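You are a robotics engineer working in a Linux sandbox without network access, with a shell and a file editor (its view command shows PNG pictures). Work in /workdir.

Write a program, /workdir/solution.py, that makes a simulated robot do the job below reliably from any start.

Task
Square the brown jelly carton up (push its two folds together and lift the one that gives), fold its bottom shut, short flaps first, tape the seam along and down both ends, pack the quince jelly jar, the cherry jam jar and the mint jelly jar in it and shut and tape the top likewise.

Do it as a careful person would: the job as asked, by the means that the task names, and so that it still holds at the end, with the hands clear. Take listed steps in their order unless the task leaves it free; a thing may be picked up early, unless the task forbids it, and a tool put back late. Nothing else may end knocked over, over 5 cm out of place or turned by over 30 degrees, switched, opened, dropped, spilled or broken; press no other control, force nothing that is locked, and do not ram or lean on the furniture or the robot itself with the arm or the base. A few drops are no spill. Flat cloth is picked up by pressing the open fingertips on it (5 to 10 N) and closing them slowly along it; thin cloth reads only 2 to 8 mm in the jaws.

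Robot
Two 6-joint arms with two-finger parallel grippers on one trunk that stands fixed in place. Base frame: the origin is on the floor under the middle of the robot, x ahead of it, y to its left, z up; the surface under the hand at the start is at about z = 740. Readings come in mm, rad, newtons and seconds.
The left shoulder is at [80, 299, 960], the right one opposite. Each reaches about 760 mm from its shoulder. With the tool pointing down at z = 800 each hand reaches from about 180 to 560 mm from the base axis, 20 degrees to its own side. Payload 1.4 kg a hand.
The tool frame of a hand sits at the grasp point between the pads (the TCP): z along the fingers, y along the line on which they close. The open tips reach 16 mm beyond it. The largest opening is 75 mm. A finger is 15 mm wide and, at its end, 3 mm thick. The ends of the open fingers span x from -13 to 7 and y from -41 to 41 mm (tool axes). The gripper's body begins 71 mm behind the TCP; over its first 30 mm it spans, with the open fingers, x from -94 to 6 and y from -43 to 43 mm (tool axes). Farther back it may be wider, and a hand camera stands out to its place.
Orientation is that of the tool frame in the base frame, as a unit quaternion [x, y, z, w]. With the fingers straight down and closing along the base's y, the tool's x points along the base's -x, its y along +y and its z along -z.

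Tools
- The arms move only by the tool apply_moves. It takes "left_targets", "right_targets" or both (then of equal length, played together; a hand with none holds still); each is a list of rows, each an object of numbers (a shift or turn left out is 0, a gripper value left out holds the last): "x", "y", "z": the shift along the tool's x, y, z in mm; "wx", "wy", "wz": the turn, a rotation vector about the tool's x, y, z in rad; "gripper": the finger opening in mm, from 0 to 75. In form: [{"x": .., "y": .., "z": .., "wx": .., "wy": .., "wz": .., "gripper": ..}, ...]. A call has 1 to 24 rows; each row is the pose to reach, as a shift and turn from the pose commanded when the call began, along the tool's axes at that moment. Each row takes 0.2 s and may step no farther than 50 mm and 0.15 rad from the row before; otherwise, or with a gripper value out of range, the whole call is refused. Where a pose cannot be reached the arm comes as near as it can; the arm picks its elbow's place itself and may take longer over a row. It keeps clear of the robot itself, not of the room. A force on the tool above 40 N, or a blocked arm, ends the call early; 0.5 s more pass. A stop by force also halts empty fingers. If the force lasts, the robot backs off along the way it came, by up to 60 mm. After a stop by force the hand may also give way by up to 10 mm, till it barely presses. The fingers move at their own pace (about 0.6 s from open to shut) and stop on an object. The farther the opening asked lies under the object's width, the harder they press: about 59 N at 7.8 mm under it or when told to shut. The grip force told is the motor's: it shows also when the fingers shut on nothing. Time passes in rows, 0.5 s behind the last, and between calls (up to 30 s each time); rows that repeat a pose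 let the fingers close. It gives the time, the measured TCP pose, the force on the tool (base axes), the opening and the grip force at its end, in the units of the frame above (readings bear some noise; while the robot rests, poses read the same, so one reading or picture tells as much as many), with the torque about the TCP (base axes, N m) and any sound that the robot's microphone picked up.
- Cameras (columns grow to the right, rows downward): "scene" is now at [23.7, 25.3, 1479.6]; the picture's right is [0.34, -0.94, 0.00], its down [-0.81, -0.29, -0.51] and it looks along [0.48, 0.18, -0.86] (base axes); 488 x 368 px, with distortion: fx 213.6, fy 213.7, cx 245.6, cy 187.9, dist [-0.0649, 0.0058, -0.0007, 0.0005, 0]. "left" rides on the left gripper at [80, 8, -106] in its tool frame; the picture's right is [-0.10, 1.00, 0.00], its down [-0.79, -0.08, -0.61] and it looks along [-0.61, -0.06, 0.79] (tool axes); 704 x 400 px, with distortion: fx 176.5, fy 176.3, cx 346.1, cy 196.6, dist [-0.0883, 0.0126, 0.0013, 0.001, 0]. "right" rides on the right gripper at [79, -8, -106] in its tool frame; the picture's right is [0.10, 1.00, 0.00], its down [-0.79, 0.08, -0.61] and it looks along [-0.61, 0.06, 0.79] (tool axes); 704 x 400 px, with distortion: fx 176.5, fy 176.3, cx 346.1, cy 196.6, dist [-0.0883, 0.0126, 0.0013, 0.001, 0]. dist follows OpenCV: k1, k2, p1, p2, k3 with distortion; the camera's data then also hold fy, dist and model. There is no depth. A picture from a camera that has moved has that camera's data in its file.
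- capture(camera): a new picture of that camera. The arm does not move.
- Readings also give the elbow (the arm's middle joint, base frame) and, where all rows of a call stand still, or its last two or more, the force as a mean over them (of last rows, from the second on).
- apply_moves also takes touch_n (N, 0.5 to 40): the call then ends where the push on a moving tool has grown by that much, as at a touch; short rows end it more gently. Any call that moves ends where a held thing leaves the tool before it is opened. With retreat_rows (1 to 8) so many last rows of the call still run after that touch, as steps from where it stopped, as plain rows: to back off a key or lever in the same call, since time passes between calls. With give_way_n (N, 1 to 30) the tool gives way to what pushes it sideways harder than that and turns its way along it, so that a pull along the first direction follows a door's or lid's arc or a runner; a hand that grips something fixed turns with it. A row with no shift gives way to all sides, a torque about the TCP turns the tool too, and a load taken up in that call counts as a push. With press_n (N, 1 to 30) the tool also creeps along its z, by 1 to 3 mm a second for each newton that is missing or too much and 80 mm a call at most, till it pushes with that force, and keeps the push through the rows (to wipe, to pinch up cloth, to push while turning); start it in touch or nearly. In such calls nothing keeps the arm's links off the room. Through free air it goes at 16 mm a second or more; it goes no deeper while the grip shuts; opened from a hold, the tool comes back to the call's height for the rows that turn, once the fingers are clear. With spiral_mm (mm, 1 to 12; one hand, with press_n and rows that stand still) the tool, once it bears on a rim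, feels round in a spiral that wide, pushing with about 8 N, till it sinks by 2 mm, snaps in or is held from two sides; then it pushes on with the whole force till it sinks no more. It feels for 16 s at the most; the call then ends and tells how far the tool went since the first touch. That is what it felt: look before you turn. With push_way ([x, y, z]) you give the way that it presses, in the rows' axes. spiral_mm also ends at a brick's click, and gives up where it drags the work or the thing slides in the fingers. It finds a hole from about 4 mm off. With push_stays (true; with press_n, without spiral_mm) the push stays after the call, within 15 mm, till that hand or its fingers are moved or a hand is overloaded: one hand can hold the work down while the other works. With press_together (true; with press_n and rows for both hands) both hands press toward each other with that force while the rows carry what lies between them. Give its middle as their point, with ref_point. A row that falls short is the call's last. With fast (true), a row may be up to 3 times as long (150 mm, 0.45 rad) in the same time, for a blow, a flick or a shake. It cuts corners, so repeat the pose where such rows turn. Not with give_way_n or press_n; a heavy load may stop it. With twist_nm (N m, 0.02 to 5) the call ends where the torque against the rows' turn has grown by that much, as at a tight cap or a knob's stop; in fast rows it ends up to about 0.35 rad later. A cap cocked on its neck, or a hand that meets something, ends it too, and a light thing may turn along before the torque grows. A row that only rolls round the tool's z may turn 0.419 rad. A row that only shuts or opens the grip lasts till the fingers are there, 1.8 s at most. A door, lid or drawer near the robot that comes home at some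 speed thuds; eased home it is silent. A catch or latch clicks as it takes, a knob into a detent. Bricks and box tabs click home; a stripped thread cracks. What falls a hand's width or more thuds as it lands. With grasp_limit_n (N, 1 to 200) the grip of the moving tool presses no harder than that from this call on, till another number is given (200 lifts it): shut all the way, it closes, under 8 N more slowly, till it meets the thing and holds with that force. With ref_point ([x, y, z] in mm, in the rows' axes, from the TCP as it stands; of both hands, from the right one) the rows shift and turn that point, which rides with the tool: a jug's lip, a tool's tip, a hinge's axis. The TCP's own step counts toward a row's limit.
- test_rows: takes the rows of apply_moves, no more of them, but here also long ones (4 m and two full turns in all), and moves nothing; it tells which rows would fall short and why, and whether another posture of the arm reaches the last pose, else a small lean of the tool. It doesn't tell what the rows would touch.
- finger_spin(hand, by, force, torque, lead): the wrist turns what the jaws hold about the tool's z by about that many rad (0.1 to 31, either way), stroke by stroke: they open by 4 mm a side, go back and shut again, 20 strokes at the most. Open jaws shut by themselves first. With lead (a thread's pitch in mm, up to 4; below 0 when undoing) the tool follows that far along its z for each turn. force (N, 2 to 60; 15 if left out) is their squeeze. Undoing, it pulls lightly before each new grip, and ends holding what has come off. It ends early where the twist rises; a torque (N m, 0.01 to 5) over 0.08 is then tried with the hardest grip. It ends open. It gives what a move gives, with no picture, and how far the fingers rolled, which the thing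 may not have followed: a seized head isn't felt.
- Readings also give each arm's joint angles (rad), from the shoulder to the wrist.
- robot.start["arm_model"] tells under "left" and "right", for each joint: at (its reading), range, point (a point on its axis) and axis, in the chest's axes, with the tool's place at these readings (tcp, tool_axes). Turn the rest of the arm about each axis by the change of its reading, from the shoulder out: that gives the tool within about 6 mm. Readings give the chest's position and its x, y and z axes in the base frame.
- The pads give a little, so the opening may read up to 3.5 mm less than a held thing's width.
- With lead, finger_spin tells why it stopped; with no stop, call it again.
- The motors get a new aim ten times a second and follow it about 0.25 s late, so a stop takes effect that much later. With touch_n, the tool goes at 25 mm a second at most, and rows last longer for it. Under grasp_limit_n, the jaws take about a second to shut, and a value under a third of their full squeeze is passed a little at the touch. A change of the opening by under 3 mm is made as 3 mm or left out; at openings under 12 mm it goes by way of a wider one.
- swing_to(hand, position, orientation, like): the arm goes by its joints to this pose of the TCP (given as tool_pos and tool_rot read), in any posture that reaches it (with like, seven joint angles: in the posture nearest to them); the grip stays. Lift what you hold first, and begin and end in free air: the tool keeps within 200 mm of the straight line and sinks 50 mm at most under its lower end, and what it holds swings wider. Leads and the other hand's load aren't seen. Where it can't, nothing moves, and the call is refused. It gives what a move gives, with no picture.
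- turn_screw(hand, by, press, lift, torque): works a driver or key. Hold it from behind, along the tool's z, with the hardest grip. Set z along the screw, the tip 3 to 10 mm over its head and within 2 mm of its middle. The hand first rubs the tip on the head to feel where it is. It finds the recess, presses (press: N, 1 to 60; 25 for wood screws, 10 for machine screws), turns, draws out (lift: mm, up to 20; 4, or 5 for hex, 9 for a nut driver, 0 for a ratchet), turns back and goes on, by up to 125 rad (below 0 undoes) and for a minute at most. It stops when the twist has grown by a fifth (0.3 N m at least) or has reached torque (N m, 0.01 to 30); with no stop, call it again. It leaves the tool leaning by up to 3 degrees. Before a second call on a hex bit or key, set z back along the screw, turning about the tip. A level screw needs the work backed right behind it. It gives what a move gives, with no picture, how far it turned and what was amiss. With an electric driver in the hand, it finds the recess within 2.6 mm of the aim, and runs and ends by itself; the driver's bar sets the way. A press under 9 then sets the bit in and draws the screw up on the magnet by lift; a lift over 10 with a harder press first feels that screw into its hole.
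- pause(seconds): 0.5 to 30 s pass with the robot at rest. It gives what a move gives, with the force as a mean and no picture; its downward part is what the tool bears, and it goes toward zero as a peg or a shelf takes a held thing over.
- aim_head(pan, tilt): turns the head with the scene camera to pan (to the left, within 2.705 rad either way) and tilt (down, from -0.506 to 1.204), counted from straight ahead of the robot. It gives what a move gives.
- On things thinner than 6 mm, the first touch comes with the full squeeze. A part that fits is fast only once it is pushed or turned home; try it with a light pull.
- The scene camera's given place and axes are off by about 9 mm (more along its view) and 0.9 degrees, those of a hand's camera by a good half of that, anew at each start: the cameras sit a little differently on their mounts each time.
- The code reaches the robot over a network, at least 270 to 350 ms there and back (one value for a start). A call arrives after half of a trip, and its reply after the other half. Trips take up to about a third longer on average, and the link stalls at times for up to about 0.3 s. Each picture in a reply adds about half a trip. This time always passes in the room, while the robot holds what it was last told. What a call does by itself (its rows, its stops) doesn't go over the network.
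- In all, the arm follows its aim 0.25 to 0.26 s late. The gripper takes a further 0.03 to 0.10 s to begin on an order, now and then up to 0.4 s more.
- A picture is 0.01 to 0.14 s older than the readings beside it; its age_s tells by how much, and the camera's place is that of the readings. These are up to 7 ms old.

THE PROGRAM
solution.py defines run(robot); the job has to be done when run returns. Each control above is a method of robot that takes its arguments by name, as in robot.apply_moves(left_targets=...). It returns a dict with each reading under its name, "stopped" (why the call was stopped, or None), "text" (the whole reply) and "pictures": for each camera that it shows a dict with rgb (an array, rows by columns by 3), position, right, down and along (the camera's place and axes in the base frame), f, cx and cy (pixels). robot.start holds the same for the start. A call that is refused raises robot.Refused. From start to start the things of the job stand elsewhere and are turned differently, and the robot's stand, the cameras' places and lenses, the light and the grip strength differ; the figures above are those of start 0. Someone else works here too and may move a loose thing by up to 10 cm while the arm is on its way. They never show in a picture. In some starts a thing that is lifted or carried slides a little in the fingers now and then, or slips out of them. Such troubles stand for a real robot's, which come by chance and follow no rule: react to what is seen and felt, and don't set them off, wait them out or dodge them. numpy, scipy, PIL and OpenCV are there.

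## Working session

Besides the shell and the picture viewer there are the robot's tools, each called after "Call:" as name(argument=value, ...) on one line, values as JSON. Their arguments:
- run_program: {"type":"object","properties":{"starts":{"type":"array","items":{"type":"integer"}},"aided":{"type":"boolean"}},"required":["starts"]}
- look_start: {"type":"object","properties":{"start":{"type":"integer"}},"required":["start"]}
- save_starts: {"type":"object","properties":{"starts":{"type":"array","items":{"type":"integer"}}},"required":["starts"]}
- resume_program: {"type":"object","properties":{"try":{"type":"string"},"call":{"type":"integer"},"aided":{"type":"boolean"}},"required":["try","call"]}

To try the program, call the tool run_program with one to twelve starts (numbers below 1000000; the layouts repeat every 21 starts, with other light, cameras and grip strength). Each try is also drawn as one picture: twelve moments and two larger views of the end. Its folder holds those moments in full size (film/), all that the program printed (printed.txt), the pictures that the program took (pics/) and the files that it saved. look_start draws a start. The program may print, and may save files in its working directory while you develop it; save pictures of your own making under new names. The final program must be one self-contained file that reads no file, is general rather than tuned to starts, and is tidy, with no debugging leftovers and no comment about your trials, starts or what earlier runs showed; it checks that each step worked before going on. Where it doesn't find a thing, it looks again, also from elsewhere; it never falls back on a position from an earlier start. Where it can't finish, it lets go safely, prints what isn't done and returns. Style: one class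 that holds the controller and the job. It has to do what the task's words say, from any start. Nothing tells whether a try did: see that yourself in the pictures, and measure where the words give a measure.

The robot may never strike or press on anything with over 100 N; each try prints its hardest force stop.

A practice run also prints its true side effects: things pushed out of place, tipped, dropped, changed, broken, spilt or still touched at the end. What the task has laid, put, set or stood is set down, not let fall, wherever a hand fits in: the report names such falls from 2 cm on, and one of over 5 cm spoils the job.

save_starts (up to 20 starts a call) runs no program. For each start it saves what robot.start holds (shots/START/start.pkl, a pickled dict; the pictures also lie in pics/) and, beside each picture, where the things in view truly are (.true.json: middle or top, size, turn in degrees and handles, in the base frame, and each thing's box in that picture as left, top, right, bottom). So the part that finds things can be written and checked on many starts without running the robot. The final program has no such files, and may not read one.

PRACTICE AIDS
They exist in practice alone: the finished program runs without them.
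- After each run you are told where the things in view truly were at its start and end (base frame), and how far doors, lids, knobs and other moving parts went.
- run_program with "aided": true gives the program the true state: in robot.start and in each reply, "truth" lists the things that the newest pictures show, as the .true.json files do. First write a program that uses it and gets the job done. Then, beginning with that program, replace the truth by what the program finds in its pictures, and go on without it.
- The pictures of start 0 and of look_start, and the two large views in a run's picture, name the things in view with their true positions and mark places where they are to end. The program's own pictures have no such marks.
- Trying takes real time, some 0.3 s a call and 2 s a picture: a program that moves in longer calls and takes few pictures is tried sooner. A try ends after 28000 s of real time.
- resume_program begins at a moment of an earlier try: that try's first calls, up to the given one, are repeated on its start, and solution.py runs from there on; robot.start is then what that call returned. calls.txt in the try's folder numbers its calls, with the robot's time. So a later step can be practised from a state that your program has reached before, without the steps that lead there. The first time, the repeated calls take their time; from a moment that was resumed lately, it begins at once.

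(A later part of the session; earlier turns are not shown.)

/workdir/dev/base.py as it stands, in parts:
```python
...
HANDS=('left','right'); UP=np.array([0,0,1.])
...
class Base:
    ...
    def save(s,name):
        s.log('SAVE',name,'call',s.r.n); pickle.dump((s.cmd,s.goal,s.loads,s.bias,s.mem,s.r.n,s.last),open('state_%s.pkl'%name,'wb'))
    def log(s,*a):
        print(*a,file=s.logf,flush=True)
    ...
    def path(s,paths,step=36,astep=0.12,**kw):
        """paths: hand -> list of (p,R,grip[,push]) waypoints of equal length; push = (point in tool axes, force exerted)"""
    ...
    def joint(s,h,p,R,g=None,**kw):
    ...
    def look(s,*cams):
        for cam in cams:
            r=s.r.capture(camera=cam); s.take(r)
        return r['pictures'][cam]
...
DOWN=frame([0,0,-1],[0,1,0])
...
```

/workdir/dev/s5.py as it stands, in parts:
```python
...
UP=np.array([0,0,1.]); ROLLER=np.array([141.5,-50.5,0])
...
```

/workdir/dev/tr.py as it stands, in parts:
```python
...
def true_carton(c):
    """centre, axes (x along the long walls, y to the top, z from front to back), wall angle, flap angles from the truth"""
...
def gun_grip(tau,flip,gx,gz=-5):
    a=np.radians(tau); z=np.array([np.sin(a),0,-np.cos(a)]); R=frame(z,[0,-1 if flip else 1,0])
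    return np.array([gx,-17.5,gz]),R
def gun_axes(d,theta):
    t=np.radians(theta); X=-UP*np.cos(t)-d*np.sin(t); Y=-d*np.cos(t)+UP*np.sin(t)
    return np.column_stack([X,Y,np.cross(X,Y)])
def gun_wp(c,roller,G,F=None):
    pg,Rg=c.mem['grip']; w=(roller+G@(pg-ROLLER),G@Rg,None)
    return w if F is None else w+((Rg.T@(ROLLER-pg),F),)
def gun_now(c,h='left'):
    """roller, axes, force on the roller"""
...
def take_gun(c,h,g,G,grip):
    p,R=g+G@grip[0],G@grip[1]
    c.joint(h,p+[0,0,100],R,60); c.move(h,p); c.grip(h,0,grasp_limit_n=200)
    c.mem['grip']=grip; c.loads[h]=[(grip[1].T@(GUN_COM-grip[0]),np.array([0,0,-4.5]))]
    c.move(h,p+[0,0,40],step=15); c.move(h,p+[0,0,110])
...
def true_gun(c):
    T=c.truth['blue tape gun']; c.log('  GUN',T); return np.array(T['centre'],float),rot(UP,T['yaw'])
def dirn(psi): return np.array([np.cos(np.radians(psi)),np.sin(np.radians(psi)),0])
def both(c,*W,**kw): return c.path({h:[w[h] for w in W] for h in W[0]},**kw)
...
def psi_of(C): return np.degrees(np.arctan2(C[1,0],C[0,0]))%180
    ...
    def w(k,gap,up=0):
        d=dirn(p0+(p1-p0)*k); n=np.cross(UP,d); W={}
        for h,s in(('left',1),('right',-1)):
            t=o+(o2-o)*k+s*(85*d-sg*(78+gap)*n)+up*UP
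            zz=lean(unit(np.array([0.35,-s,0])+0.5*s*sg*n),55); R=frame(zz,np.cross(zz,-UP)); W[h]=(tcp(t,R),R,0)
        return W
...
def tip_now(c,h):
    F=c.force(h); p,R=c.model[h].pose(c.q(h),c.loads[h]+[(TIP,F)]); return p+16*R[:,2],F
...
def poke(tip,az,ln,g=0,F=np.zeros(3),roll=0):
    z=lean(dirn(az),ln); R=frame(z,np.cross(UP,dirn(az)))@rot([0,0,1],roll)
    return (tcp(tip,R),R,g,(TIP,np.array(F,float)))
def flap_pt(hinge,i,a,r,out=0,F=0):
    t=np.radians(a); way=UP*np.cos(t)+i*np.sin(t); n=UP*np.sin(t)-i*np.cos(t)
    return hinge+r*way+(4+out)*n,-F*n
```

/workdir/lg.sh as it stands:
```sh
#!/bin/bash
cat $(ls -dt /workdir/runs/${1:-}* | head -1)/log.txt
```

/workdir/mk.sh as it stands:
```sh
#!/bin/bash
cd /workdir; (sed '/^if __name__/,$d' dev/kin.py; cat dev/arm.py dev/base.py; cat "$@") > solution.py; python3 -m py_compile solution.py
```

View /workdir/tmp/m.png

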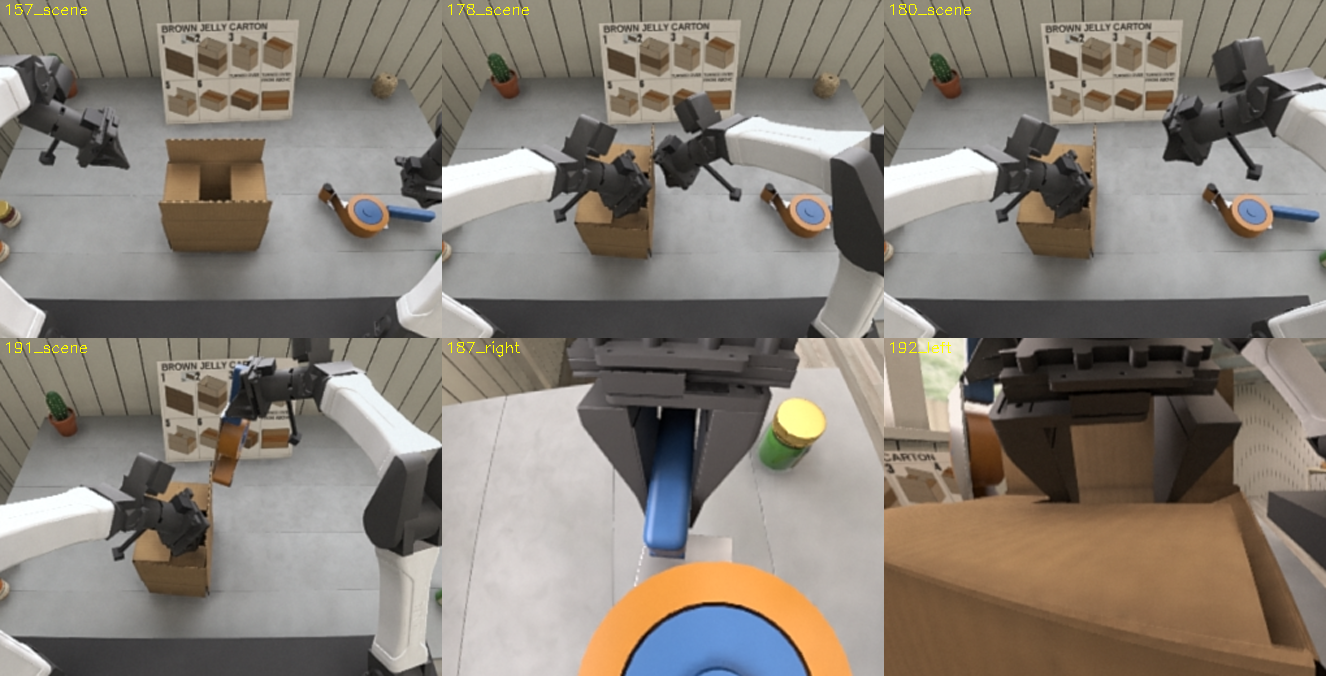

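```bash
cd /workdir; cat > dev/e21.py <<'E'
def run(robot):
    c=Base(robot,6,('032','placed')); c.quiet=True
    o,C,t=true_carton(c); d=dirn(psi_of(C)); i=np.cross(UP,d); AZ={'left':-65,'right':65}; S=(('left',1),('right',-1))
    off={h:np.zeros(3) for h in HANDS}
    def rep():
        for h,s in S:
            p,F=tip_now(c,h); e=p-(o+50.5*UP-s*76.5*i); c.log('    ',h[0],'in %.0f up %.0f along %.0f'%(s*e@i,e[2],e@d),'F in %.1f up %.1f al %.1f'%(s*F@i,F[2],F@d),'off',off[h].round())
    def f(a,F,r=60,out=0,fix=0.7,al=(20,20)):
        W={}; T={}
        for (h,s),l in zip(S,al):
            p,f=flap_pt(o+50.5*UP-s*76.5*i,s*i,a,r,out,F); T[h]=p+l*d; W[h]=poke(T[h]+off[h],AZ[h],np.interp(a,[0,90],[70,52]),0,f)
        both(c,W); true_carton(c); rep()
        for h,s in S: off[h]=np.clip(off[h]+fix*(T[h]-tip_now(c,h)[0]),-25,25)
    f(0,0,out=25); f(0,0,out=10); f(0,0)
    for a in(8,16,26,38,50,62,74,84): f(a,min(a*0.28,5+a*.025))
    f(90,10,fix=0)
    c.save('longs')
    f(90,10,al=(30,-30),fix=0)
    at=lambda across,along,up=0:o+(54.5+up)*UP+across*i+along*d
    c.path({'left':[poke(at(0,48)+off['left'],-65,50,50,-10*UP),poke(at(0,48)+off['left'],-65,50,50,-18*UP)]},step=8); true_carton(c); rep(); c.look('scene')
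    c.path({'right':[poke(at(18,-30),65,52),poke(at(150,-30,100),65,52)]}); true_carton(c); rep(); c.look('scene'); c.save('held')
    g,G=true_gun(c)
    c.joint('right',[380,-400,980],DOWN,60)
    take_gun(c,'right',g,G,gun_grip(20,True,-50)); c.look('right'); gun_now(c,'right')
    G=gun_axes(d,0); r=o-160*d+5*UP
    c.joint('right',*gun_wp(c,r+[-40,-120,20],gun_axes(dirn(130),0))[:2]); c.path({'right':[gun_wp(c,r,G)]}); c.look('scene','left'); gun_now(c,'right'); true_carton(c); c.save('gun')
E
./mk.sh dev/tr.py dev/e21.py
```

```text
(no output)
```

Call:
resume_program(try="032_start6", call=129, aided=true)

```text
start 6: the program ran to its end; ended at 270 s after 28 calls; force stops 0; side effects: jelly carton back bottom is still touched; jelly carton front bottom is still touched; porch tape gun is still touched; picture: runs/033_start6/film.png
truly, at the start (base frame, mm): quince jelly jar middle [517.0, 249.0, 776.0], turned 7.0 degrees; brown jelly carton inside top [435.0, 36.0, 818.0], turned -104.0 degrees; cherry jam jar middle [635.0, -6.0, 776.0], turned -33.0 degrees; mint jelly jar middle [336.0, -267.0, 776.0], turned -78.0 degrees; brown jelly carton back bottom flap middle [356.0, -99.0, 751.0], turned to 0.0 degrees (shut 90.0, open 0.0); brown jelly carton left bottom flap middle [404.0, 80.0, 748.0], turned to 0.0 degrees (shut 90.0, open 0.0); brown jelly carton back wall middle [442.0, -121.0, 751.0], turned to 178.0 degrees (shut 90.0, open 0.0); brown jelly carton front bottom flap middle [392.0, 46.0, 742.0], turned to 0.0 degrees (shut 90.0, open 0.0); brown jelly carton left wall middle [487.0, 59.0, 748.0], turned to 2.0 degrees (shut 90.0, open 0.0); brown jelly carton back top flap middle [528.0, -142.0, 751.0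], turned to 0.0 degrees (shut 90.0, open 0.0); brown jelly carton left top flap middle [569.0, 38.0, 748.0], turned to 0.0 degrees (shut 90.0, open 0.0); blue tape gun middle [539.0, -406.0, 769.0], turned 10.0 degrees
truly, at the end (base frame, mm): brown jelly carton middle [377.0, -55.0, 866.0], turned -22.0 degrees; quince jelly jar middle [300.0, 559.0, 776.0], turned 7.0 degrees; brown jelly carton inside top [405.0, 16.0, 911.0], turned -22.0 degrees; cherry jam jar middle [397.0, 558.0, 776.0], turned 8.0 degrees; mint jelly jar middle [273.0, -598.0, 776.0], turned -79.0 degrees; brown jelly carton left bottom flap middle [339.0, 41.0, 912.0], turned to 91.5 degrees (shut 90.0, open 0.0); brown jelly carton back bottom flap middle [425.0, 50.0, 916.0], turned to 90.4 degrees (shut 90.0, open 0.0); blue tape gun middle [605.0, -59.0, 1016.0], turned 116.0 degrees; brown jelly carton front bottom flap middle [391.0, -20.0, 916.0], turned to 90.3 degrees (shut 90.0, open 0.0); brown jelly carton left wall middle [304.0, 56.0, 866.0], turned to 87.4 degrees (shut 90.0, open 0.0); brown jelly carton back wall middle [439.0, 85.0, 866.0], turned to 92.6 degrees (shut 90.0, open 0.0); brown jelly carton right bottom flap middle [477.0, -11.0, 911.0], turned to 92.2 degrees (shut 90.0, open 0.0); brown jelly carton left top flap middle [304.0, 57.0, 781.0], turned to -0.0 degrees (shut 90.0, open 0.0); brown jelly carton back top flap middle [441.0, 90.0, 778.0], turned to -6.4 degrees (shut 90.0, open 0.0); brown jelly carton right wall middle [512.0, -26.0, 866.0], turned to 87.4 degrees (shut 90.0, open 0.0); carton leaflet middle [861.0, -48.0, 873.0], turned -87.0 degrees
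truly, parts that move: brown jelly carton back bottom flap turns from 90 (shut) to 0 (open) degrees: 0 at the start, 0 to 90.4 on the way, 90.4 at the end; brown jelly carton left bottom flap turns from 90 (shut) to 0 (open) degrees: 0 at the start, 0 to 91.6 on the way, 91.5 at the end; brown jelly carton back wall turns from 90 (shut) to 0 (open) degrees: 178 at the start, 90.9 to 178 on the way, 92.6 at the end; brown jelly carton front bottom flap turns from 90 (shut) to 0 (open) degrees: 0 at the start, -0.2 to 90.4 on the way, 90.3 at the end; brown jelly carton left wall turns from 90 (shut) to 0 (open) degrees: 2 at the start, 2 to 89.1 on the way, 87.4 at the end; brown jelly carton back top flap turns from 90 (shut) to 0 (open) degrees: 0 at the start, -6.4 to 3.2 on the way, -6.4 at the end; brown jelly carton left top flap turns from 90 (shut) to 0 (open) degrees: 0 at the start, 0 to 0 on the way, -0 at the end; brown jelly carton right bottom flap turns from 90 (shut) to 0 (open) degrees: 92.3 at the start, 92.2 to 92.3 on the way, 92.2 at the end
```

```bash
cd /workdir; ./lg.sh | cut -c1-220 | sed 's/Y \[.*open//' | head -70; python3 v.py L 3 1.3 '*scene:80,40,420,300' '*left:180,70,520,330'
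```

```text
  CARTON [412.  25. 866.] X [ 0.93 -0.36 -0.  ]  87.4 bb=0 bt=0 fb=-0 ft=1 lb=92 lt=-0 rb=92 rt=-0
  CARTON [412.  25. 866.] X [ 0.93 -0.36 -0.  ]  87.4 bb=0 bt=0 fb=-0 ft=1 lb=92 lt=-0 rb=92 rt=-0
     l in -32 up 58 along 17 F in 0.2 up -0.5 al -1.1 off [0. 0. 0.]
     r in -29 up 64 along 19 F in -0.9 up 0.5 al -0.1 off [0. 0. 0.]
  CARTON [412.  25. 866.] X [ 0.93 -0.36 -0.  ]  87.4 bb=0 bt=0 fb=-0 ft=1 lb=92 lt=-0 rb=92 rt=-0
     l in -13 up 60 along 21 F in 0.4 up -0.0 al -0.4 off [-3. -1.  2.]
     r in -17 up 56 along 22 F in -3.5 up 0.8 al 0.8 off [-1. -0. -3.]
  CARTON [412.  25. 867.] X [ 0.93 -0.37  0.  ]  87.4 bb=0 bt=0 fb=1 ft=1 lb=92 lt=-0 rb=92 rt=-0
     l in -4 up 61 along 20 F in 0.2 up -0.0 al -0.4 off [-2. -1.  2.]
     r in -5 up 59 along 19 F in -2.9 up 0.8 al 0.7 off [1. 1. 0.]
  CARTON [412.  25. 866.] X [ 0.93 -0.37 -0.  ]  87.4 bb=7 bt=0 fb=7 ft=1 lb=92 lt=-0 rb=92 rt=-0
     l in 3 up 59 along 19 F in -2.1 up 0.1 al -0.7 off [-3. -1.  1.]
     r in 4 up 59 along 19 F in -5.5 up 1.3 al 0.9 off [1. 2. 1.]
  CARTON [412.  25. 866.] X [ 0.93 -0.37 -0.  ]  87.4 bb=14 bt=0 fb=14 ft=1 lb=92 lt=-0 rb=92 rt=-0
     l in 9 up 58 along 18 F in -5.0 up -0.1 al -1.9 off [-3. -2.  2.]
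     r in 10 up 56 along 20 F in -8.4 up 2.1 al 0.7 off [0. 3. 2.]
  CARTON [412.  25. 866.] X [ 0.93 -0.37 -0.  ]  87.4 bb=22 bt=0 fb=24 ft=1 lb=92 lt=-0 rb=92 rt=-0
     l in 17 up 56 along 17 F in -6.4 up 2.1 al -1.3 off [-6. -4.  3.]
     r in 21 up 51 along 20 F in -8.3 up 2.5 al 0.4 off [1. 4. 4.]
  CARTON [412.  25. 866.] X [ 0.93 -0.37 -0.  ]  87.4 bb=35 bt=0 fb=36 ft=1 lb=92 lt=-0 rb=92 rt=-0
     l in 27 up 51 along 16 F in -6.9 up 3.0 al -2.4 off [-9. -7.  2.]
     r in 31 up 47 along 20 F in -8.7 up 4.0 al 0.6 off [2. 5. 7.]
  CARTON [412.  25. 866.] X [ 0.93 -0.37 -0.  ]  87.4 bb=51 bt=0 fb=51 ft=1 lb=92 lt=-0 rb=92 rt=-0
     l in 38 up 43 along 15 F in -6.6 up 3.4 al -3.7 off [-13. -10.   1.]
     r in 41 up 38 along 20 F in -7.2 up 4.4 al 0.1 off [2. 7. 9.]
  CARTON [412.  25. 866.] X [ 0.93 -0.37 -0.  ]  87.5 bb=63 bt=0 fb=65 ft=1 lb=92 lt=-0 rb=92 rt=-0
     l in 46 up 34 along 15 F in -5.9 up 4.5 al -4.4 off [-18. -12.   1.]
     r in 49 up 29 along 20 F in -6.3 up 5.6 al 0.4 off [ 3.  8. 11.]
  CARTON [413.  28. 866.] X [ 0.93 -0.37 -0.  ]  87.4 bb=82 bt=3 fb=77 ft=-2 lb=92 lt=-0 rb=92 rt=-0
     l in 74 up 19 along 28 F in -2.0 up 4.6 al -3.4 off [-22. -14.  -1.]
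     r in 58 up 20 along 19 F in -2.9 up 5.2 al -0.3 off [ 3. 10. 13.]
  CARTON [413.  28. 866.] X [ 0.93 -0.37 -0.  ]  87.4 bb=90 bt=3 fb=85 ft=-2 lb=92 lt=-0 rb=92 rt=-0
     l in 71 up 10 along 27 F in 0.8 up 5.9 al -1.9 off [-12.  -5.   0.]
     r in 64 up 13 along 21 F in 0.0 up 5.3 al -0.1 off [ 2.  9. 14.]
  CARTON [413.  28. 866.] X [ 0.93 -0.37  0.  ]  87.4 bb=90 bt=2 fb=90 ft=-1 lb=92 lt=-0 rb=92 rt=-0
     l in 64 up 11 along 15 F in 1.9 up 9.1 al -3.3 off [-5.  1.  0.]
     r in 68 up 10 along 18 F in 3.4 up 7.7 al -0.4 off [ 2.  6. 12.]
SAVE longs call 141
  CARTON [413.  28. 866.] X [ 0.93 -0.37  0.  ]  87.4 bb=90 bt=2 fb=90 ft=-1 lb=92 lt=-0 rb=92 rt=-0
     l in 64 up 12 along 21 F in 3.2 up 7.6 al -5.6 off [-5.  1.  0.]
     r in 70 up 11 along -32 F in 4.7 up 7.3 al -1.0 off [ 2.  6. 12.]
  CARTON [408.  16. 866.] X [ 0.93 -0.37  0.  ]  87.4 bb=90 bt=-6 fb=90 ft=8 lb=92 lt=-0 rb=92 rt=-0
     l in 74 up 12 along 35 F in 2.3 up 16.2 al -4.6 off [-5.  1.  0.]
     r in 69 up 10 along -32 F in 4.4 up 7.2 al -1.0 off [ 2.  6. 12.]
  CARTON [408.  15. 866.] X [ 0.93 -0.37 -0.  ]  87.4 bb=90 bt=-6 fb=90 ft=9 lb=92 lt=-0 rb=92 rt=-0
     l in 75 up 13 along 35 F in 2.3 up 16.6 al -4.3 off [-5.  1.  0.]
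     r in -73 up 101 along -30 F in 0.9 up -1.2 al -0.0 off [ 2.  6. 12.]
SAVE held call 146
  GUN {'name': 'blue tape gun', 'centre': [398.0, -440.0, 769.0], 'size': [307.0, 125.0, 58.0], 'yaw': 80.0, 'tilt': 0, 'foot_top_z': [740.0, 798.0], 'handles': [[399.0, -535.0, 769.0]]}
  ROLLER [ 473. -315.  872.] X [ 0.17  0.99 -0.01] F [-0.  -0.3 -0.5] g 21.7 ctr [ 399. -446.  874.] [400.0, -445.0, 875.0] ('h', array([ 401., -541.,  875.]), [401.0, -540.0, 876.0])
  ROLLER [553. -39. 872.] X [-0.02 -0.   -1.  ] F [-1.1 -1.5  1. ] g 21.7 ctr [ 603.  -58. 1012.] [605.0, -59.0, 1016.0] ('h', array([ 589.,  -51., 1106.]), [590.0, -53.0, 1110.0])
  CARTON [408.  15. 866.] X [ 0.93 -0.37 -0.  ]  87.4 bb=90 bt=-6 fb=90 lb=92 lt=-0 rb=92
SAVE gun call 157
/workdir/runs/033_start6 4 (676, 1326, 3)
```

View /workdir/tmp/m.png

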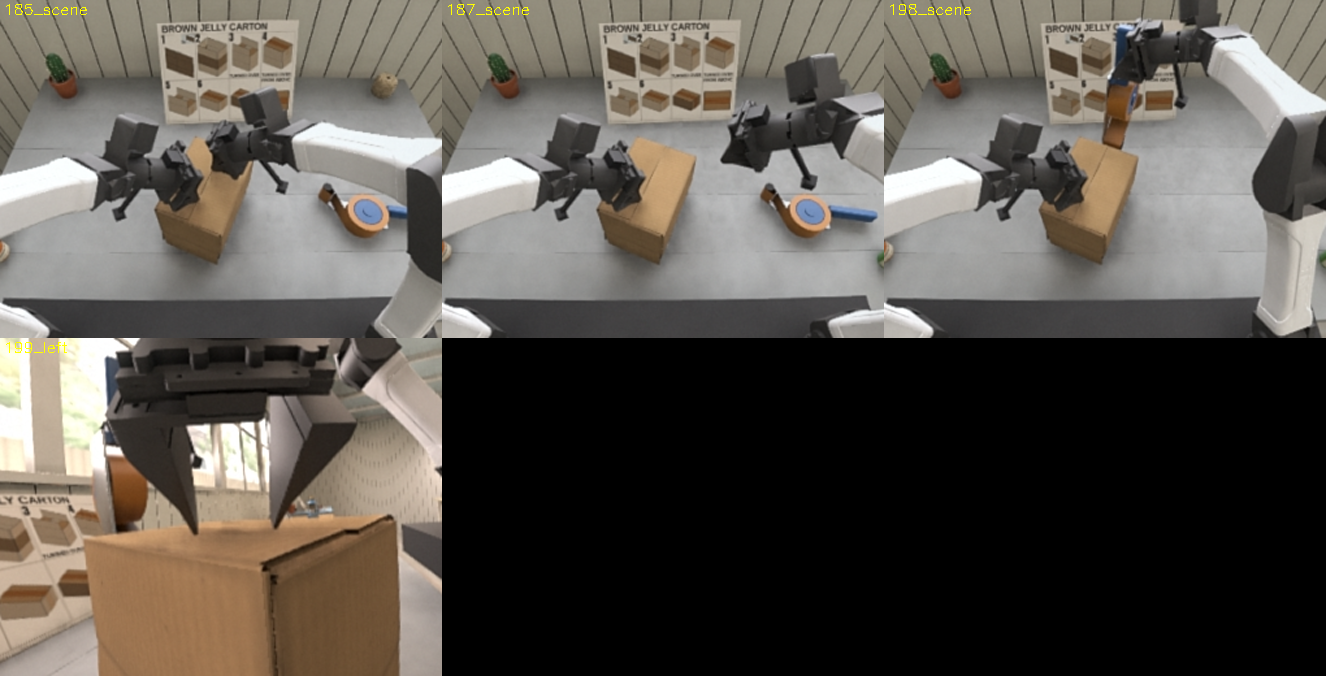

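```bash
cd /workdir; cat > dev/e22.py <<'E'
def run(robot):
    c=Base(robot,6,('033','gun')); c.quiet=True
    o,C,t=true_carton(c); d=dirn(psi_of(C)); i=np.cross(UP,d); top=o+52*UP
    def go(al,up,th,Fd=0,Fz=0,step=10,look=()):
        c.path({'right':[gun_wp(c,top+al*d+up*UP,gun_axes(d,th),Fd*d+Fz*UP)]},step=step)
        L=c.log; c.log=lambda *a:None; p,G,F=gun_now(c,'right'); c.log=L
        c.log('cmd',al,up,th,Fd,Fz,'| al %.0f up %.0f lat %.0f th %.0f  Fd %.1f Fz %.1f Fl %.1f'%((p-top)@d,(p-top)[2],(p-top)@i,np.degrees(np.arctan2(-G[:,0]@d,-G[2,0])),F@d,F[2],F@i)); true_carton(c)
        if look: c.look(*look)
    go(-140,-55,-8); go(-127,-55,-8,look=['right']); go(-125,-55,-8,5); go(-125,-40,-8,5); go(-125,-20,-8,5); go(-125,0,-8,5,look=['right']); c.save('wall')
    go(-121,9,-4,3,-3); go(-110,12,0,0,-6); go(-90,12,0,0,-6,look=['right','left']); go(-60,12,0,0,-6,look=['right','left','scene']); c.save('top')
    c.log([k for k in c.truth])
E
./mk.sh dev/tr.py dev/e22.py
```

```text
(no output)
```

Call:
resume_program(try="033_start6", call=157, aided=true)

```text
start 6: the program ran to its end; ended at 287 s after 17 calls; force stops 0; side effects: jelly carton back bottom is still touched; jelly carton front bottom is still touched; porch tape gun is still touched; picture: runs/034_start6/film.png
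truly, at the start (base frame, mm): quince jelly jar middle [517.0, 249.0, 776.0], turned 7.0 degrees; brown jelly carton inside top [435.0, 36.0, 818.0], turned -104.0 degrees; cherry jam jar middle [635.0, -6.0, 776.0], turned -33.0 degrees; mint jelly jar middle [336.0, -267.0, 776.0], turned -78.0 degrees; brown jelly carton back bottom flap middle [356.0, -99.0, 751.0], turned to 0.0 degrees (shut 90.0, open 0.0); brown jelly carton left bottom flap middle [404.0, 80.0, 748.0], turned to 0.0 degrees (shut 90.0, open 0.0); brown jelly carton back wall middle [442.0, -121.0, 751.0], turned to 178.0 degrees (shut 90.0, open 0.0); brown jelly carton front bottom flap middle [392.0, 46.0, 742.0], turned to 0.0 degrees (shut 90.0, open 0.0); brown jelly carton left wall middle [487.0, 59.0, 748.0], turned to 2.0 degrees (shut 90.0, open 0.0); brown jelly carton back top flap middle [528.0, -142.0, 751.0], turned to 0.0 degrees (shut 90.0, open 0.0); brown jelly carton left top flap middle [569.0, 38.0, 748.0], turned to 0.0 degrees (shut 90.0, open 0.0); blue tape gun middle [539.0, -406.0, 769.0], turned 10.0 degrees
truly, at the end (base frame, mm): brown jelly carton middle [377.0, -55.0, 866.0], turned -22.0 degrees; quince jelly jar middle [300.0, 559.0, 776.0], turned 7.0 degrees; brown jelly carton inside top [405.0, 16.0, 910.0], turned -22.0 degrees; cherry jam jar middle [397.0, 558.0, 776.0], turned 8.0 degrees; brown jelly carton left bottom flap middle [339.0, 40.0, 912.0], turned to 91.5 degrees (shut 90.0, open 0.0); brown jelly carton back bottom flap middle [425.0, 50.0, 916.0], turned to 90.4 degrees (shut 90.0, open 0.0); brown jelly carton front bottom flap middle [391.0, -20.0, 916.0], turned to 90.4 degrees (shut 90.0, open 0.0); blue tape gun middle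 [552.0, -57.0, 1041.0], turned -23.0 degrees; brown jelly carton left wall middle [304.0, 56.0, 866.0], turned to 87.5 degrees (shut 90.0, open 0.0); brown jelly carton back wall middle [439.0, 85.0, 866.0], turned to 92.5 degrees (shut 90.0, open 0.0); brown jelly carton right bottom flap middle [477.0, -11.0, 911.0], turned to 92.2 degrees (shut 90.0, open 0.0); brown jelly carton left top flap middle [304.0, 56.0, 781.0], turned to -0.0 degrees (shut 90.0, open 0.0); brown jelly carton back top flap middle [441.0, 89.0, 778.0], turned to -6.4 degrees (shut 90.0, open 0.0); brown jelly carton right wall middle [512.0, -26.0, 866.0], turned to 87.5 degrees (shut 90.0, open 0.0); carton leaflet middle [861.0, -48.0, 873.0], turned -87.0 degrees
truly, parts that move: brown jelly carton back bottom flap turns from 90 (shut) to 0 (open) degrees: 0 at the start, 0 to 90.4 on the way, 90.4 at the end; brown jelly carton left bottom flap turns from 90 (shut) to 0 (open) degrees: 0 at the start, 0 to 91.5 on the way, 91.5 at the end; brown jelly carton back wall turns from 90 (shut) to 0 (open) degrees: 178 at the start, 92.5 to 178 on the way, 92.5 at the end; brown jelly carton front bottom flap turns from 90 (shut) to 0 (open) degrees: 0 at the start, -0.2 to 90.4 on the way, 90.4 at the end; brown jelly carton left wall turns from 90 (shut) to 0 (open) degrees: 2 at the start, 2 to 87.5 on the way, 87.5 at the end; brown jelly carton back top flap turns from 90 (shut) to 0 (open) degrees: 0 at the start, -6.4 to 3.2 on the way, -6.4 at the end; brown jelly carton left top flap turns from 90 (shut) to 0 (open) degrees: 0 at the start, 0 to 0 on the way, -0 at the end; brown jelly carton right bottom flap turns from 90 (shut) to 0 (open) degrees: 92.2 at the start, 92.2 to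 92.2 on the way, 92.2 at the end
```

```bash
cd /workdir; ./lg.sh | cut -c1-420 | sed 's/Y \[.*open//' | head -70; python3 v.py L 3 1.3 '*scene:80,40,420,300' '*left:180,70,520,330' '*right:180,140,520,400'
```

```text
  CARTON [408.  15. 866.] X [ 0.93 -0.37  0.  ]  87.4 bb=90 bt=-6 fb=90 ft=9 lb=92 lt=-0 rb=92 rt=-0
cmd -140 -55 -8 0 0 | al -134 up -55 lat 8 th -9  Fd 0.2 Fz 0.1 Fl 1.8
  CARTON [408.  15. 866.] X [ 0.93 -0.37  0.  ]  87.4 bb=90 bt=-6 fb=90 ft=9 lb=92 lt=-0 rb=92 rt=-0
cmd -127 -55 -8 0 0 | al -123 up -62 lat 9 th -10  Fd 0.3 Fz -0.7 Fl 1.6
  CARTON [408.  15. 866.] X [ 0.93 -0.37  0.  ]  87.4 bb=90 bt=-6 fb=90 ft=9 lb=92 lt=-0 rb=92 rt=-0
cmd -125 -55 -8 5 0 | al -132 up -62 lat 7 th -8  Fd -5.4 Fz -0.8 Fl 1.0
  CARTON [408.  15. 866.] X [ 0.93 -0.37 -0.  ]  87.4 bb=90 bt=-6 fb=90 ft=9 lb=92 lt=-0 rb=92
   !! None ['heard: rip']
cmd -125 -40 -8 5 0 | al -133 up -41 lat 3 th -7  Fd -5.5 Fz -0.2 Fl 0.6
  CARTON [408.  15. 866.] X [ 0.93 -0.37 -0.  ]  87.4 bb=90 bt=-6 fb=90 ft=9 lb=92 lt=-0 rb=92
cmd -125 -20 -8 5 0 | al -133 up -19 lat 2 th -7  Fd -5.6 Fz 0.0 Fl 0.6
  CARTON [408.  15. 866.] X [ 0.93 -0.37 -0.  ]  87.4 bb=90 bt=-6 fb=90 ft=9 lb=92 lt=-0 rb=92
   !! None ['heard: rip']
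cmd -125 0 -8 5 0 | al -127 up 7 lat 1 th -8  Fd -5.2 Fz 1.2 Fl 1.0
  CARTON [408.  15. 866.] X [ 0.93 -0.37 -0.  ]  87.4 bb=90 bt=-6 fb=90 ft=9 lb=92 lt=-0 rb=92
SAVE wall call 165
cmd -121 9 -4 3 -3 | al -127 up -15 lat 11 th -5  Fd -3.2 Fz -0.7 Fl 0.3
  CARTON [408.  15. 866.] X [ 0.93 -0.37 -0.  ]  87.5 bb=90 bt=-6 fb=90 ft=9 lb=92 lt=-0 rb=92 rt=-0
   !! None ['heard: snap']
cmd -110 12 0 0 -6 | al -121 up -28 lat 27 th -2  Fd -0.9 Fz 0.1 Fl 1.2
  CARTON [408.  15. 866.] X [ 0.93 -0.37 -0.  ]  87.5 bb=90 bt=-6 fb=90 ft=9 lb=92 lt=-0 rb=92 rt=-0
cmd -90 12 0 0 -6 | al -123 up -26 lat 27 th 2  Fd -2.4 Fz -0.1 Fl 1.1
  CARTON [408.  15. 866.] X [ 0.93 -0.37 -0.  ]  87.5 bb=90 bt=-6 fb=90 ft=9 lb=92 lt=-0 rb=92 rt=-0
   !! None ['heard: rip']
cmd -60 12 0 0 -6 | al -127 up -20 lat 27 th 6  Fd -4.7 Fz 0.0 Fl 1.2
  CARTON [408.  15. 866.] X [ 0.93 -0.37 -0.  ]  87.5 bb=90 bt=-6 fb=90 ft=9 lb=92 lt=-0 rb=92
SAVE top call 174
['brown jelly carton', 'quince jelly jar', 'inside', 'cherry jam jar', 'left bottom flap', 'back bottom flap', 'front bottom flap', 'blue tape gun', 'left wall', 'back wall', 'right bottom flap', 'left top flap', 'back top flap', 'right wall', 'carton leaflet']
/workdir/runs/034_start6 8 (1014, 1326, 3)
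```

View /workdir/tmp/m.png

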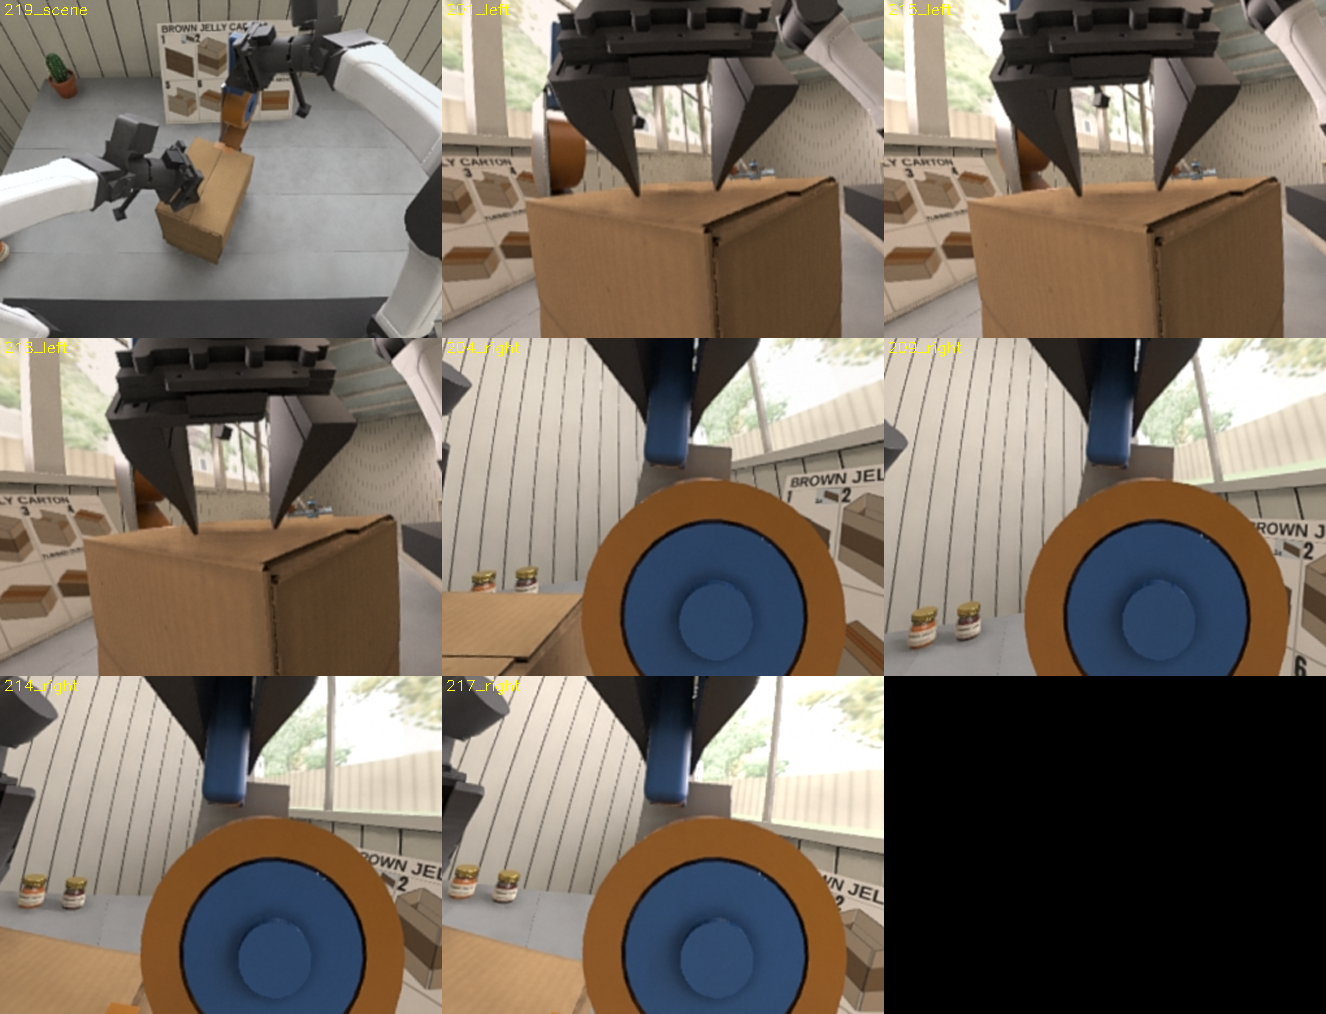

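```bash
cd /workdir; cat >> dev/tr.py <<'E'
def gun_go(c,top,d,al,up,th,Fd=0,Fz=0,step=10,look=(),lat=0):
    i=np.cross(UP,d)
    c.path({'right':[gun_wp(c,top+al*d+up*UP+lat*i,gun_axes(d,th),Fd*d+Fz*UP)]},step=step)
    L=c.log; c.log=lambda *a:None; p,G,F=gun_now(c,'right'); o,C,t=true_carton(c); c.log=L; T=c.truth
    c.log('#%d cmd'%c.r.n,al,up,th,Fd,Fz,'| al %.0f up %.0f lat %.0f th %.0f  Fd %.1f Fz %.1f Fl %.1f'%((p-top)@d,(p-top)[2],(p-top)@i,np.degrees(np.arctan2(-G[:,0]@d,-G[2,0])),F@d,F[2],F@i),o.round(),'%.0f'%psi_of(C),*['%s=%.0f'%(''.join(w[0] for w in k.split()[:2]),v['now']) for k,v in sorted(T.items()) if 'flap' in k and k[0] in 'bf'])
    if look: c.look(*look)
E
cat > dev/e22.py <<'E'
def run(robot):
    c=Base(robot,6,('034','wall')); c.quiet=True
    o,C,t=true_carton(c); d=dirn(psi_of(C)); i=np.cross(UP,d); top=o+52*UP
    def go(*a,**k): gun_go(c,top,d,*a,**k)
    go(-122,10,-6,3,0); go(-112,14,-4,1,0); go(-100,12,0,0,-2); go(-90,12,0,0,-5); go(-60,12,0,0,-6); go(-30,12,0,0,-6,look=['left','scene']); c.save('top')
    at=lambda across,along,up=0:o+(54.5+up)*UP+across*i+along*d
    def ang(): true_carton(c)
    c.path({'left':[poke(at(0,48),-65,50,50,-8*UP)]}); ang()
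    c.path({'left':[poke(at(0,48,4),-65,50,50),poke(at(-5,48,25),-65,50,50)]}); ang()
    c.path({'left':[poke(at(-58,20,25),-65,60,0),poke(at(-58,20,2),-65,60,0),poke(at(-58,20),-65,60,0,-14*UP)]},step=12); ang(); c.look('left'); c.save('side')
    go(10,12,15,0,-6); go(50,12,30,0,-6); go(90,12,45,0,-6,look=['scene']); go(108,12,55,0,-4); go(120,8,60,0,-1); go(126,-5,60,-1,0); c.save('edge')
    go(125,-20,60,-4,0); go(125,-45,60,-4,0); go(125,-65,60,-4,0,look=['scene','left']); c.save('down')
    for th in(52,46,40,34,28,20): go(125,-65,th,-3,0)
    c.look('scene','left'); go(170,-65,30); c.look('scene','left')
E
./mk.sh dev/tr.py dev/e22.py
```

```text
(no output)
```

Call:
resume_program(try="034_start6", call=165, aided=true)

```text
start 6: the program ran to its end; ended at 326 s after 35 calls; force stops 0; side effects: jelly carton back bottom is still touched; porch tape gun is still touched; picture: runs/035_start6/film.png
truly, at the start (base frame, mm): quince jelly jar middle [517.0, 249.0, 776.0], turned 7.0 degrees; brown jelly carton inside top [435.0, 36.0, 818.0], turned -104.0 degrees; cherry jam jar middle [635.0, -6.0, 776.0], turned -33.0 degrees; mint jelly jar middle [336.0, -267.0, 776.0], turned -78.0 degrees; brown jelly carton back bottom flap middle [356.0, -99.0, 751.0], turned to 0.0 degrees (shut 90.0, open 0.0); brown jelly carton left bottom flap middle [404.0, 80.0, 748.0], turned to 0.0 degrees (shut 90.0, open 0.0); brown jelly carton back wall middle [442.0, -121.0, 751.0], turned to 178.0 degrees (shut 90.0, open 0.0); brown jelly carton front bottom flap middle [392.0, 46.0, 742.0], turned to 0.0 degrees (shut 90.0, open 0.0); brown jelly carton left wall middle [487.0, 59.0, 748.0], turned to 2.0 degrees (shut 90.0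, open 0.0); brown jelly carton back top flap middle [528.0, -142.0, 751.0], turned to 0.0 degrees (shut 90.0, open 0.0); brown jelly carton left top flap middle [569.0, 38.0, 748.0], turned to 0.0 degrees (shut 90.0, open 0.0); blue tape gun middle [539.0, -406.0, 769.0], turned 10.0 degrees
truly, at the end (base frame, mm): brown jelly carton middle [380.0, -48.0, 866.0], turned -21.0 degrees; quince jelly jar middle [300.0, 559.0, 776.0], turned 7.0 degrees; brown jelly carton inside top [407.0, 23.0, 911.0], turned -21.0 degrees; cherry jam jar middle [397.0, 558.0, 776.0], turned 8.0 degrees; mint jelly jar middle [273.0, -598.0, 776.0], turned -79.0 degrees; brown jelly carton back bottom flap middle [427.0, 57.0, 917.0], turned to 90.4 degrees (shut 90.0, open 0.0); brown jelly carton back wall middle [441.0, 93.0, 866.0], turned to 92.6 degrees (shut 90.0, open 0.0); blue tape gun middle [227.0, 89.0, 1000.0], turned -13.0 degrees; brown jelly carton left bottom flap middle [341.0, 47.0, 912.0], turned to 91.5 degrees (shut 90.0, open 0.0); brown jelly carton front bottom flap middle [394.0, -13.0, 917.0], turned to 90.3 degrees (shut 90.0, open 0.0); brown jelly carton left wall middle [306.0, 62.0, 866.0], turned to 87.4 degrees (shut 90.0, open 0.0); brown jelly carton back top flap middle [440.0, 91.0, 778.0], turned to 3.5 degrees (shut 90.0, open 0.0); brown jelly carton left top flap middle [306.0, 62.0, 781.0], turned to -0.0 degrees (shut 90.0, open 0.0); brown jelly carton front top flap middle [380.0, -47.0, 778.0], turned to 2.3 degrees (shut 90.0, open 0.0)
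truly, parts that move: brown jelly carton back bottom flap turns from 90 (shut) to 0 (open) degrees: 0 at the start, 0 to 90.4 on the way, 90.4 at the end; brown jelly carton left bottom flap turns from 90 (shut) to 0 (open) degrees: 0 at the start, 0 to 99.2 on the way, 91.5 at the end; brown jelly carton back wall turns from 90 (shut) to 0 (open) degrees: 178 at the start, 92.5 to 178 on the way, 92.6 at the end; brown jelly carton front bottom flap turns from 90 (shut) to 0 (open) degrees: 0 at the start, 0 to 90.4 on the way, 90.3 at the end; brown jelly carton left wall turns from 90 (shut) to 0 (open) degrees: 2 at the start, 2 to 87.5 on the way, 87.4 at the end; brown jelly carton back top flap turns from 90 (shut) to 0 (open) degrees: 0 at the start, -6.4 to 6.8 on the way, 3.5 at the end; brown jelly carton left top flap turns from 90 (shut) to 0 (open) degrees: 0 at the start, 0 to 0 on the way, -0 at the end; brown jelly carton right bottom flap turns from 90 (shut) to 0 (open) degrees: 92.2 at the start, 92.2 to 92.2 on the way, 92.2 at the end
```

```bash
cd /workdir; ./lg.sh | cut -c1-420 | sed 's/Y \[.*open//' | head -70; python3 v.py L 4 1.1 '*scene:80,40,420,300' '*left:180,100,520,360'
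```

```text
  CARTON [408.  15. 866.] X [ 0.93 -0.37 -0.  ]  87.4 bb=90 bt=-6 fb=90 lb=92 lt=-0 rb=92
#166 cmd -122 10 -6 3 0 | al -121 up 9 lat 3 th -7  Fd -2.7 Fz 0.2 Fl 0.8 [408.  15. 866.] 159 bb=90 bt=-6 fb=90
#167 cmd -112 14 -4 1 0 | al -104 up 14 lat 4 th -6  Fd -0.3 Fz 0.4 Fl 1.1 [408.  15. 866.] 159 bb=90 bt=-6 fb=90
#168 cmd -100 12 0 0 -2 | al -104 up 14 lat 5 th -0  Fd 0.0 Fz 3.2 Fl 1.5 [408.  15. 866.] 159 bb=90 bt=-6 fb=90
#169 cmd -90 12 0 0 -5 | al -105 up 15 lat 3 th 2  Fd -0.5 Fz 6.1 Fl 1.1 [408.  15. 866.] 159 bb=90 bt=-6 fb=90
#170 cmd -60 12 0 0 -6 | al -103 up 17 lat -0 th 5  Fd -2.1 Fz 6.2 Fl 0.2 [408.  15. 866.] 159 bb=90 bt=-6 fb=90
#171 cmd -30 12 0 0 -6 | al -48 up 17 lat -7 th 2  Fd -0.6 Fz 6.0 Fl -1.4 [408.  15. 866.] 159 bb=90 bt=-6 fb=90
SAVE top call 173
  CARTON [407.  13. 866.] X [ 0.93 -0.36 -0.  ]  87.5 bb=90 bt=-5 fb=90 lb=92 lt=-0
  CARTON [408.  19. 866.] X [ 0.93 -0.36 -0.  ]  87.5 bb=90 bt=1 fb=90 lb=92 lt=-0
  CARTON [408.  19. 866.] X [ 0.93 -0.36 -0.  ]  87.5 bb=90 bt=1 fb=90 lb=92 lt=-0
SAVE side call 177
   !! None ['heard: snap, rip']
#178 cmd 10 12 15 0 -6 | al -1 up 17 lat -5 th 16  Fd -0.5 Fz 5.6 Fl -1.2 [409.  20. 866.] 159 bb=90 bt=1 fb=90
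   !! None ['heard: rip, rip']
#179 cmd 50 12 30 0 -6 | al 43 up 16 lat -4 th 31  Fd -0.8 Fz 5.3 Fl -1.3 [409.  20. 866.] 159 bb=90 bt=2 fb=90
   !! None ['heard: rip']
#180 cmd 90 12 45 0 -6 | al 85 up 15 lat 3 th 45  Fd 0.2 Fz 6.4 Fl 0.6 [409.  20. 866.] 159 bb=90 bt=2 fb=90
#182 cmd 108 12 55 0 -4 | al 105 up 13 lat 5 th 55  Fd 1.2 Fz 4.4 Fl 1.6 [409.  20. 866.] 159 bb=90 bt=2 fb=90 ft=4
#183 cmd 120 8 60 0 -1 | al 122 up 9 lat -1 th 60  Fd 1.1 Fz 1.0 Fl 0.4 [409.  20. 866.] 159 bb=90 bt=2 fb=90 ft=4
#184 cmd 126 -5 60 -1 0 | al 124 up 4 lat -4 th 60  Fd 1.1 Fz 0.8 Fl -0.5 [409.  20. 866.] 159 bb=90 bt=2 fb=90 ft=4
SAVE edge call 184
#185 cmd 125 -20 60 -4 0 | al 123 up 5 lat -12 th 61  Fd 4.3 Fz 3.5 Fl -1.0 [409.  20. 866.] 159 bb=90 bt=2 fb=90 ft=4
#186 cmd 125 -45 60 -4 0 | al 116 up 10 lat -16 th 64  Fd 5.0 Fz 8.3 Fl -0.1 [410.  22. 866.] 159 bb=90 bt=3 fb=90 ft=2
#187 cmd 125 -65 60 -4 0 | al 116 up 12 lat -23 th 66  Fd 6.1 Fz 12.2 Fl 0.8 [411.  27. 866.] 159 bb=90 bt=7 fb=90 ft=-1
SAVE down call 189
#190 cmd 125 -65 52 -3 0 | al 116 up 13 lat -32 th 58  Fd 4.3 Fz 12.1 Fl 0.3 [411.  27. 866.] 159 bb=90 bt=7 fb=90 ft=-1
#191 cmd 125 -65 46 -3 0 | al 117 up 12 lat -40 th 50  Fd 3.7 Fz 11.0 Fl 0.0 [411.  27. 866.] 159 bb=90 bt=7 fb=90 ft=-1
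#192 cmd 125 -65 40 -3 0 | al 118 up 12 lat -45 th 43  Fd 3.5 Fz 9.9 Fl 0.1 [411.  26. 866.] 159 bb=90 bt=7 fb=90 ft=-1
#193 cmd 125 -65 34 -3 0 | al 118 up 13 lat -52 th 37  Fd 2.4 Fz 7.8 Fl -2.4 [412.  27. 866.] 159 bb=90 bt=7 fb=90 ft=-1
#194 cmd 125 -65 28 -3 0 | al 123 up 10 lat -53 th 31  Fd 3.2 Fz 7.8 Fl -0.9 [411.  26. 866.] 159 bb=90 bt=7 fb=90 ft=-1
   !! None ['heard: snap']
#195 cmd 125 -65 20 -3 0 | al 130 up -19 lat -36 th 21  Fd 4.3 Fz 6.0 Fl 1.2 [412.  26. 866.] 159 bb=90 bt=7 fb=90 ft=-1
#198 cmd 170 -65 30 0 0 | al 170 up -65 lat 6 th 30  Fd 1.2 Fz 1.5 Fl 2.3 [411.  22. 866.] 159 bb=90 bt=4 fb=90 ft=2
/workdir/runs/035_start6 10 (858, 1496, 3)
```

View /workdir/tmp/m.png

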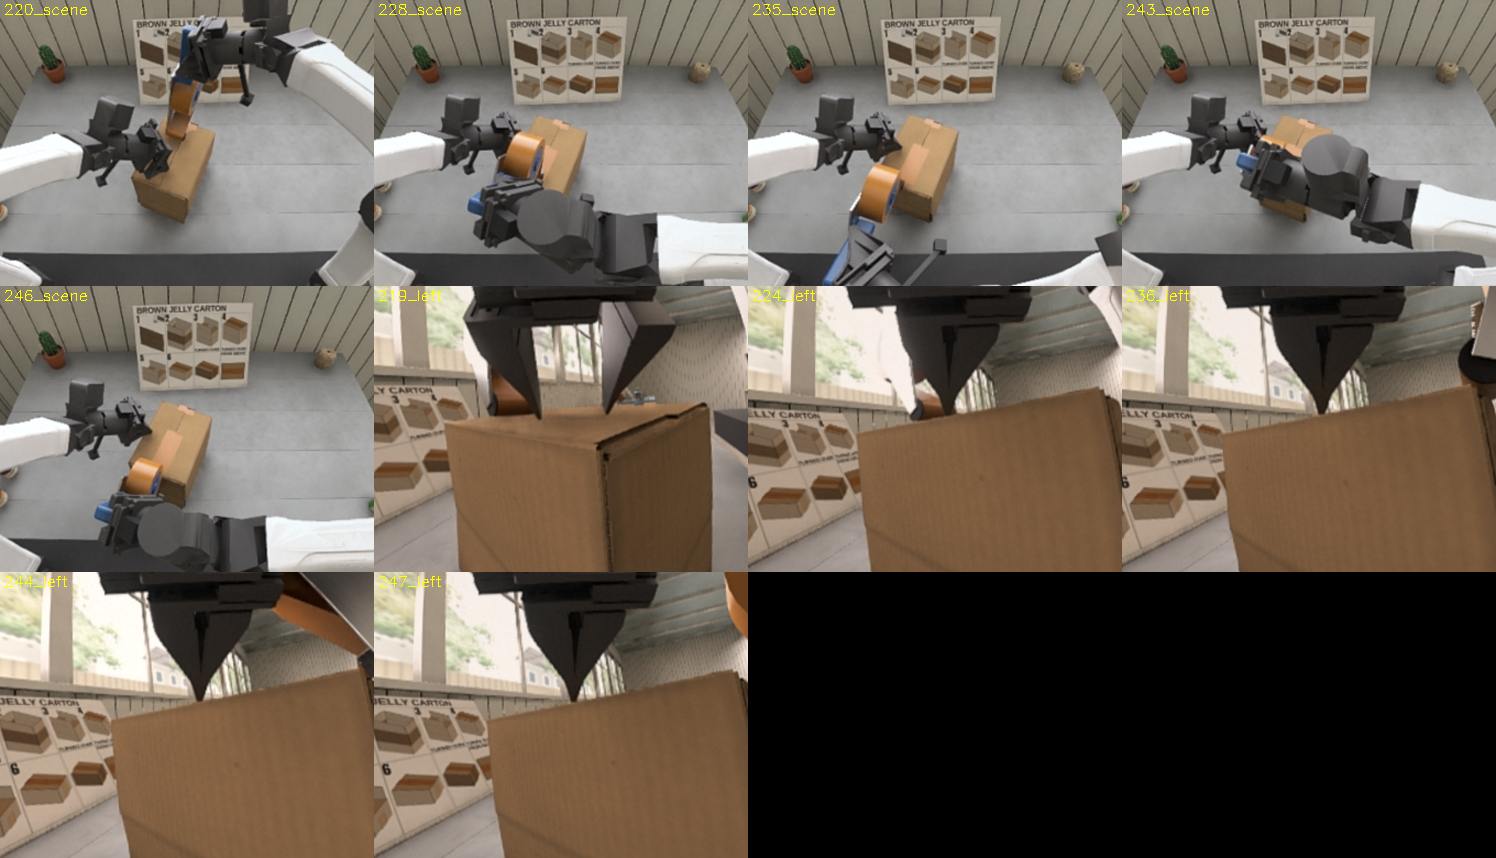

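```bash
cd /workdir; python3 v.py L 3 4 '220_scene:180,110,300,260' '235_scene:180,110,300,260' '246_scene:180,110,300,260'; python3 - <<'E'
import cv2,numpy as np
a=cv2.imread('/workdir/tmp/m.png'); b=cv2.imread('/workdir/runs/035_start6/film.png'); print(b.shape)
b=b[600:,640:]; b=cv2.resize(b,None,fx=1.5,fy=1.5)
M=np.zeros((a.shape[0]+b.shape[0],a.shape[1],3),np.uint8); M[:a.shape[0]]=a; M[a.shape[0]:,:b.shape[1]]=b; cv2.imwrite('/workdir/tmp/m.png',M)
E
```

```text
/workdir/runs/035_start6 3 (600, 1440, 3)
(1000, 1280, 3)
```

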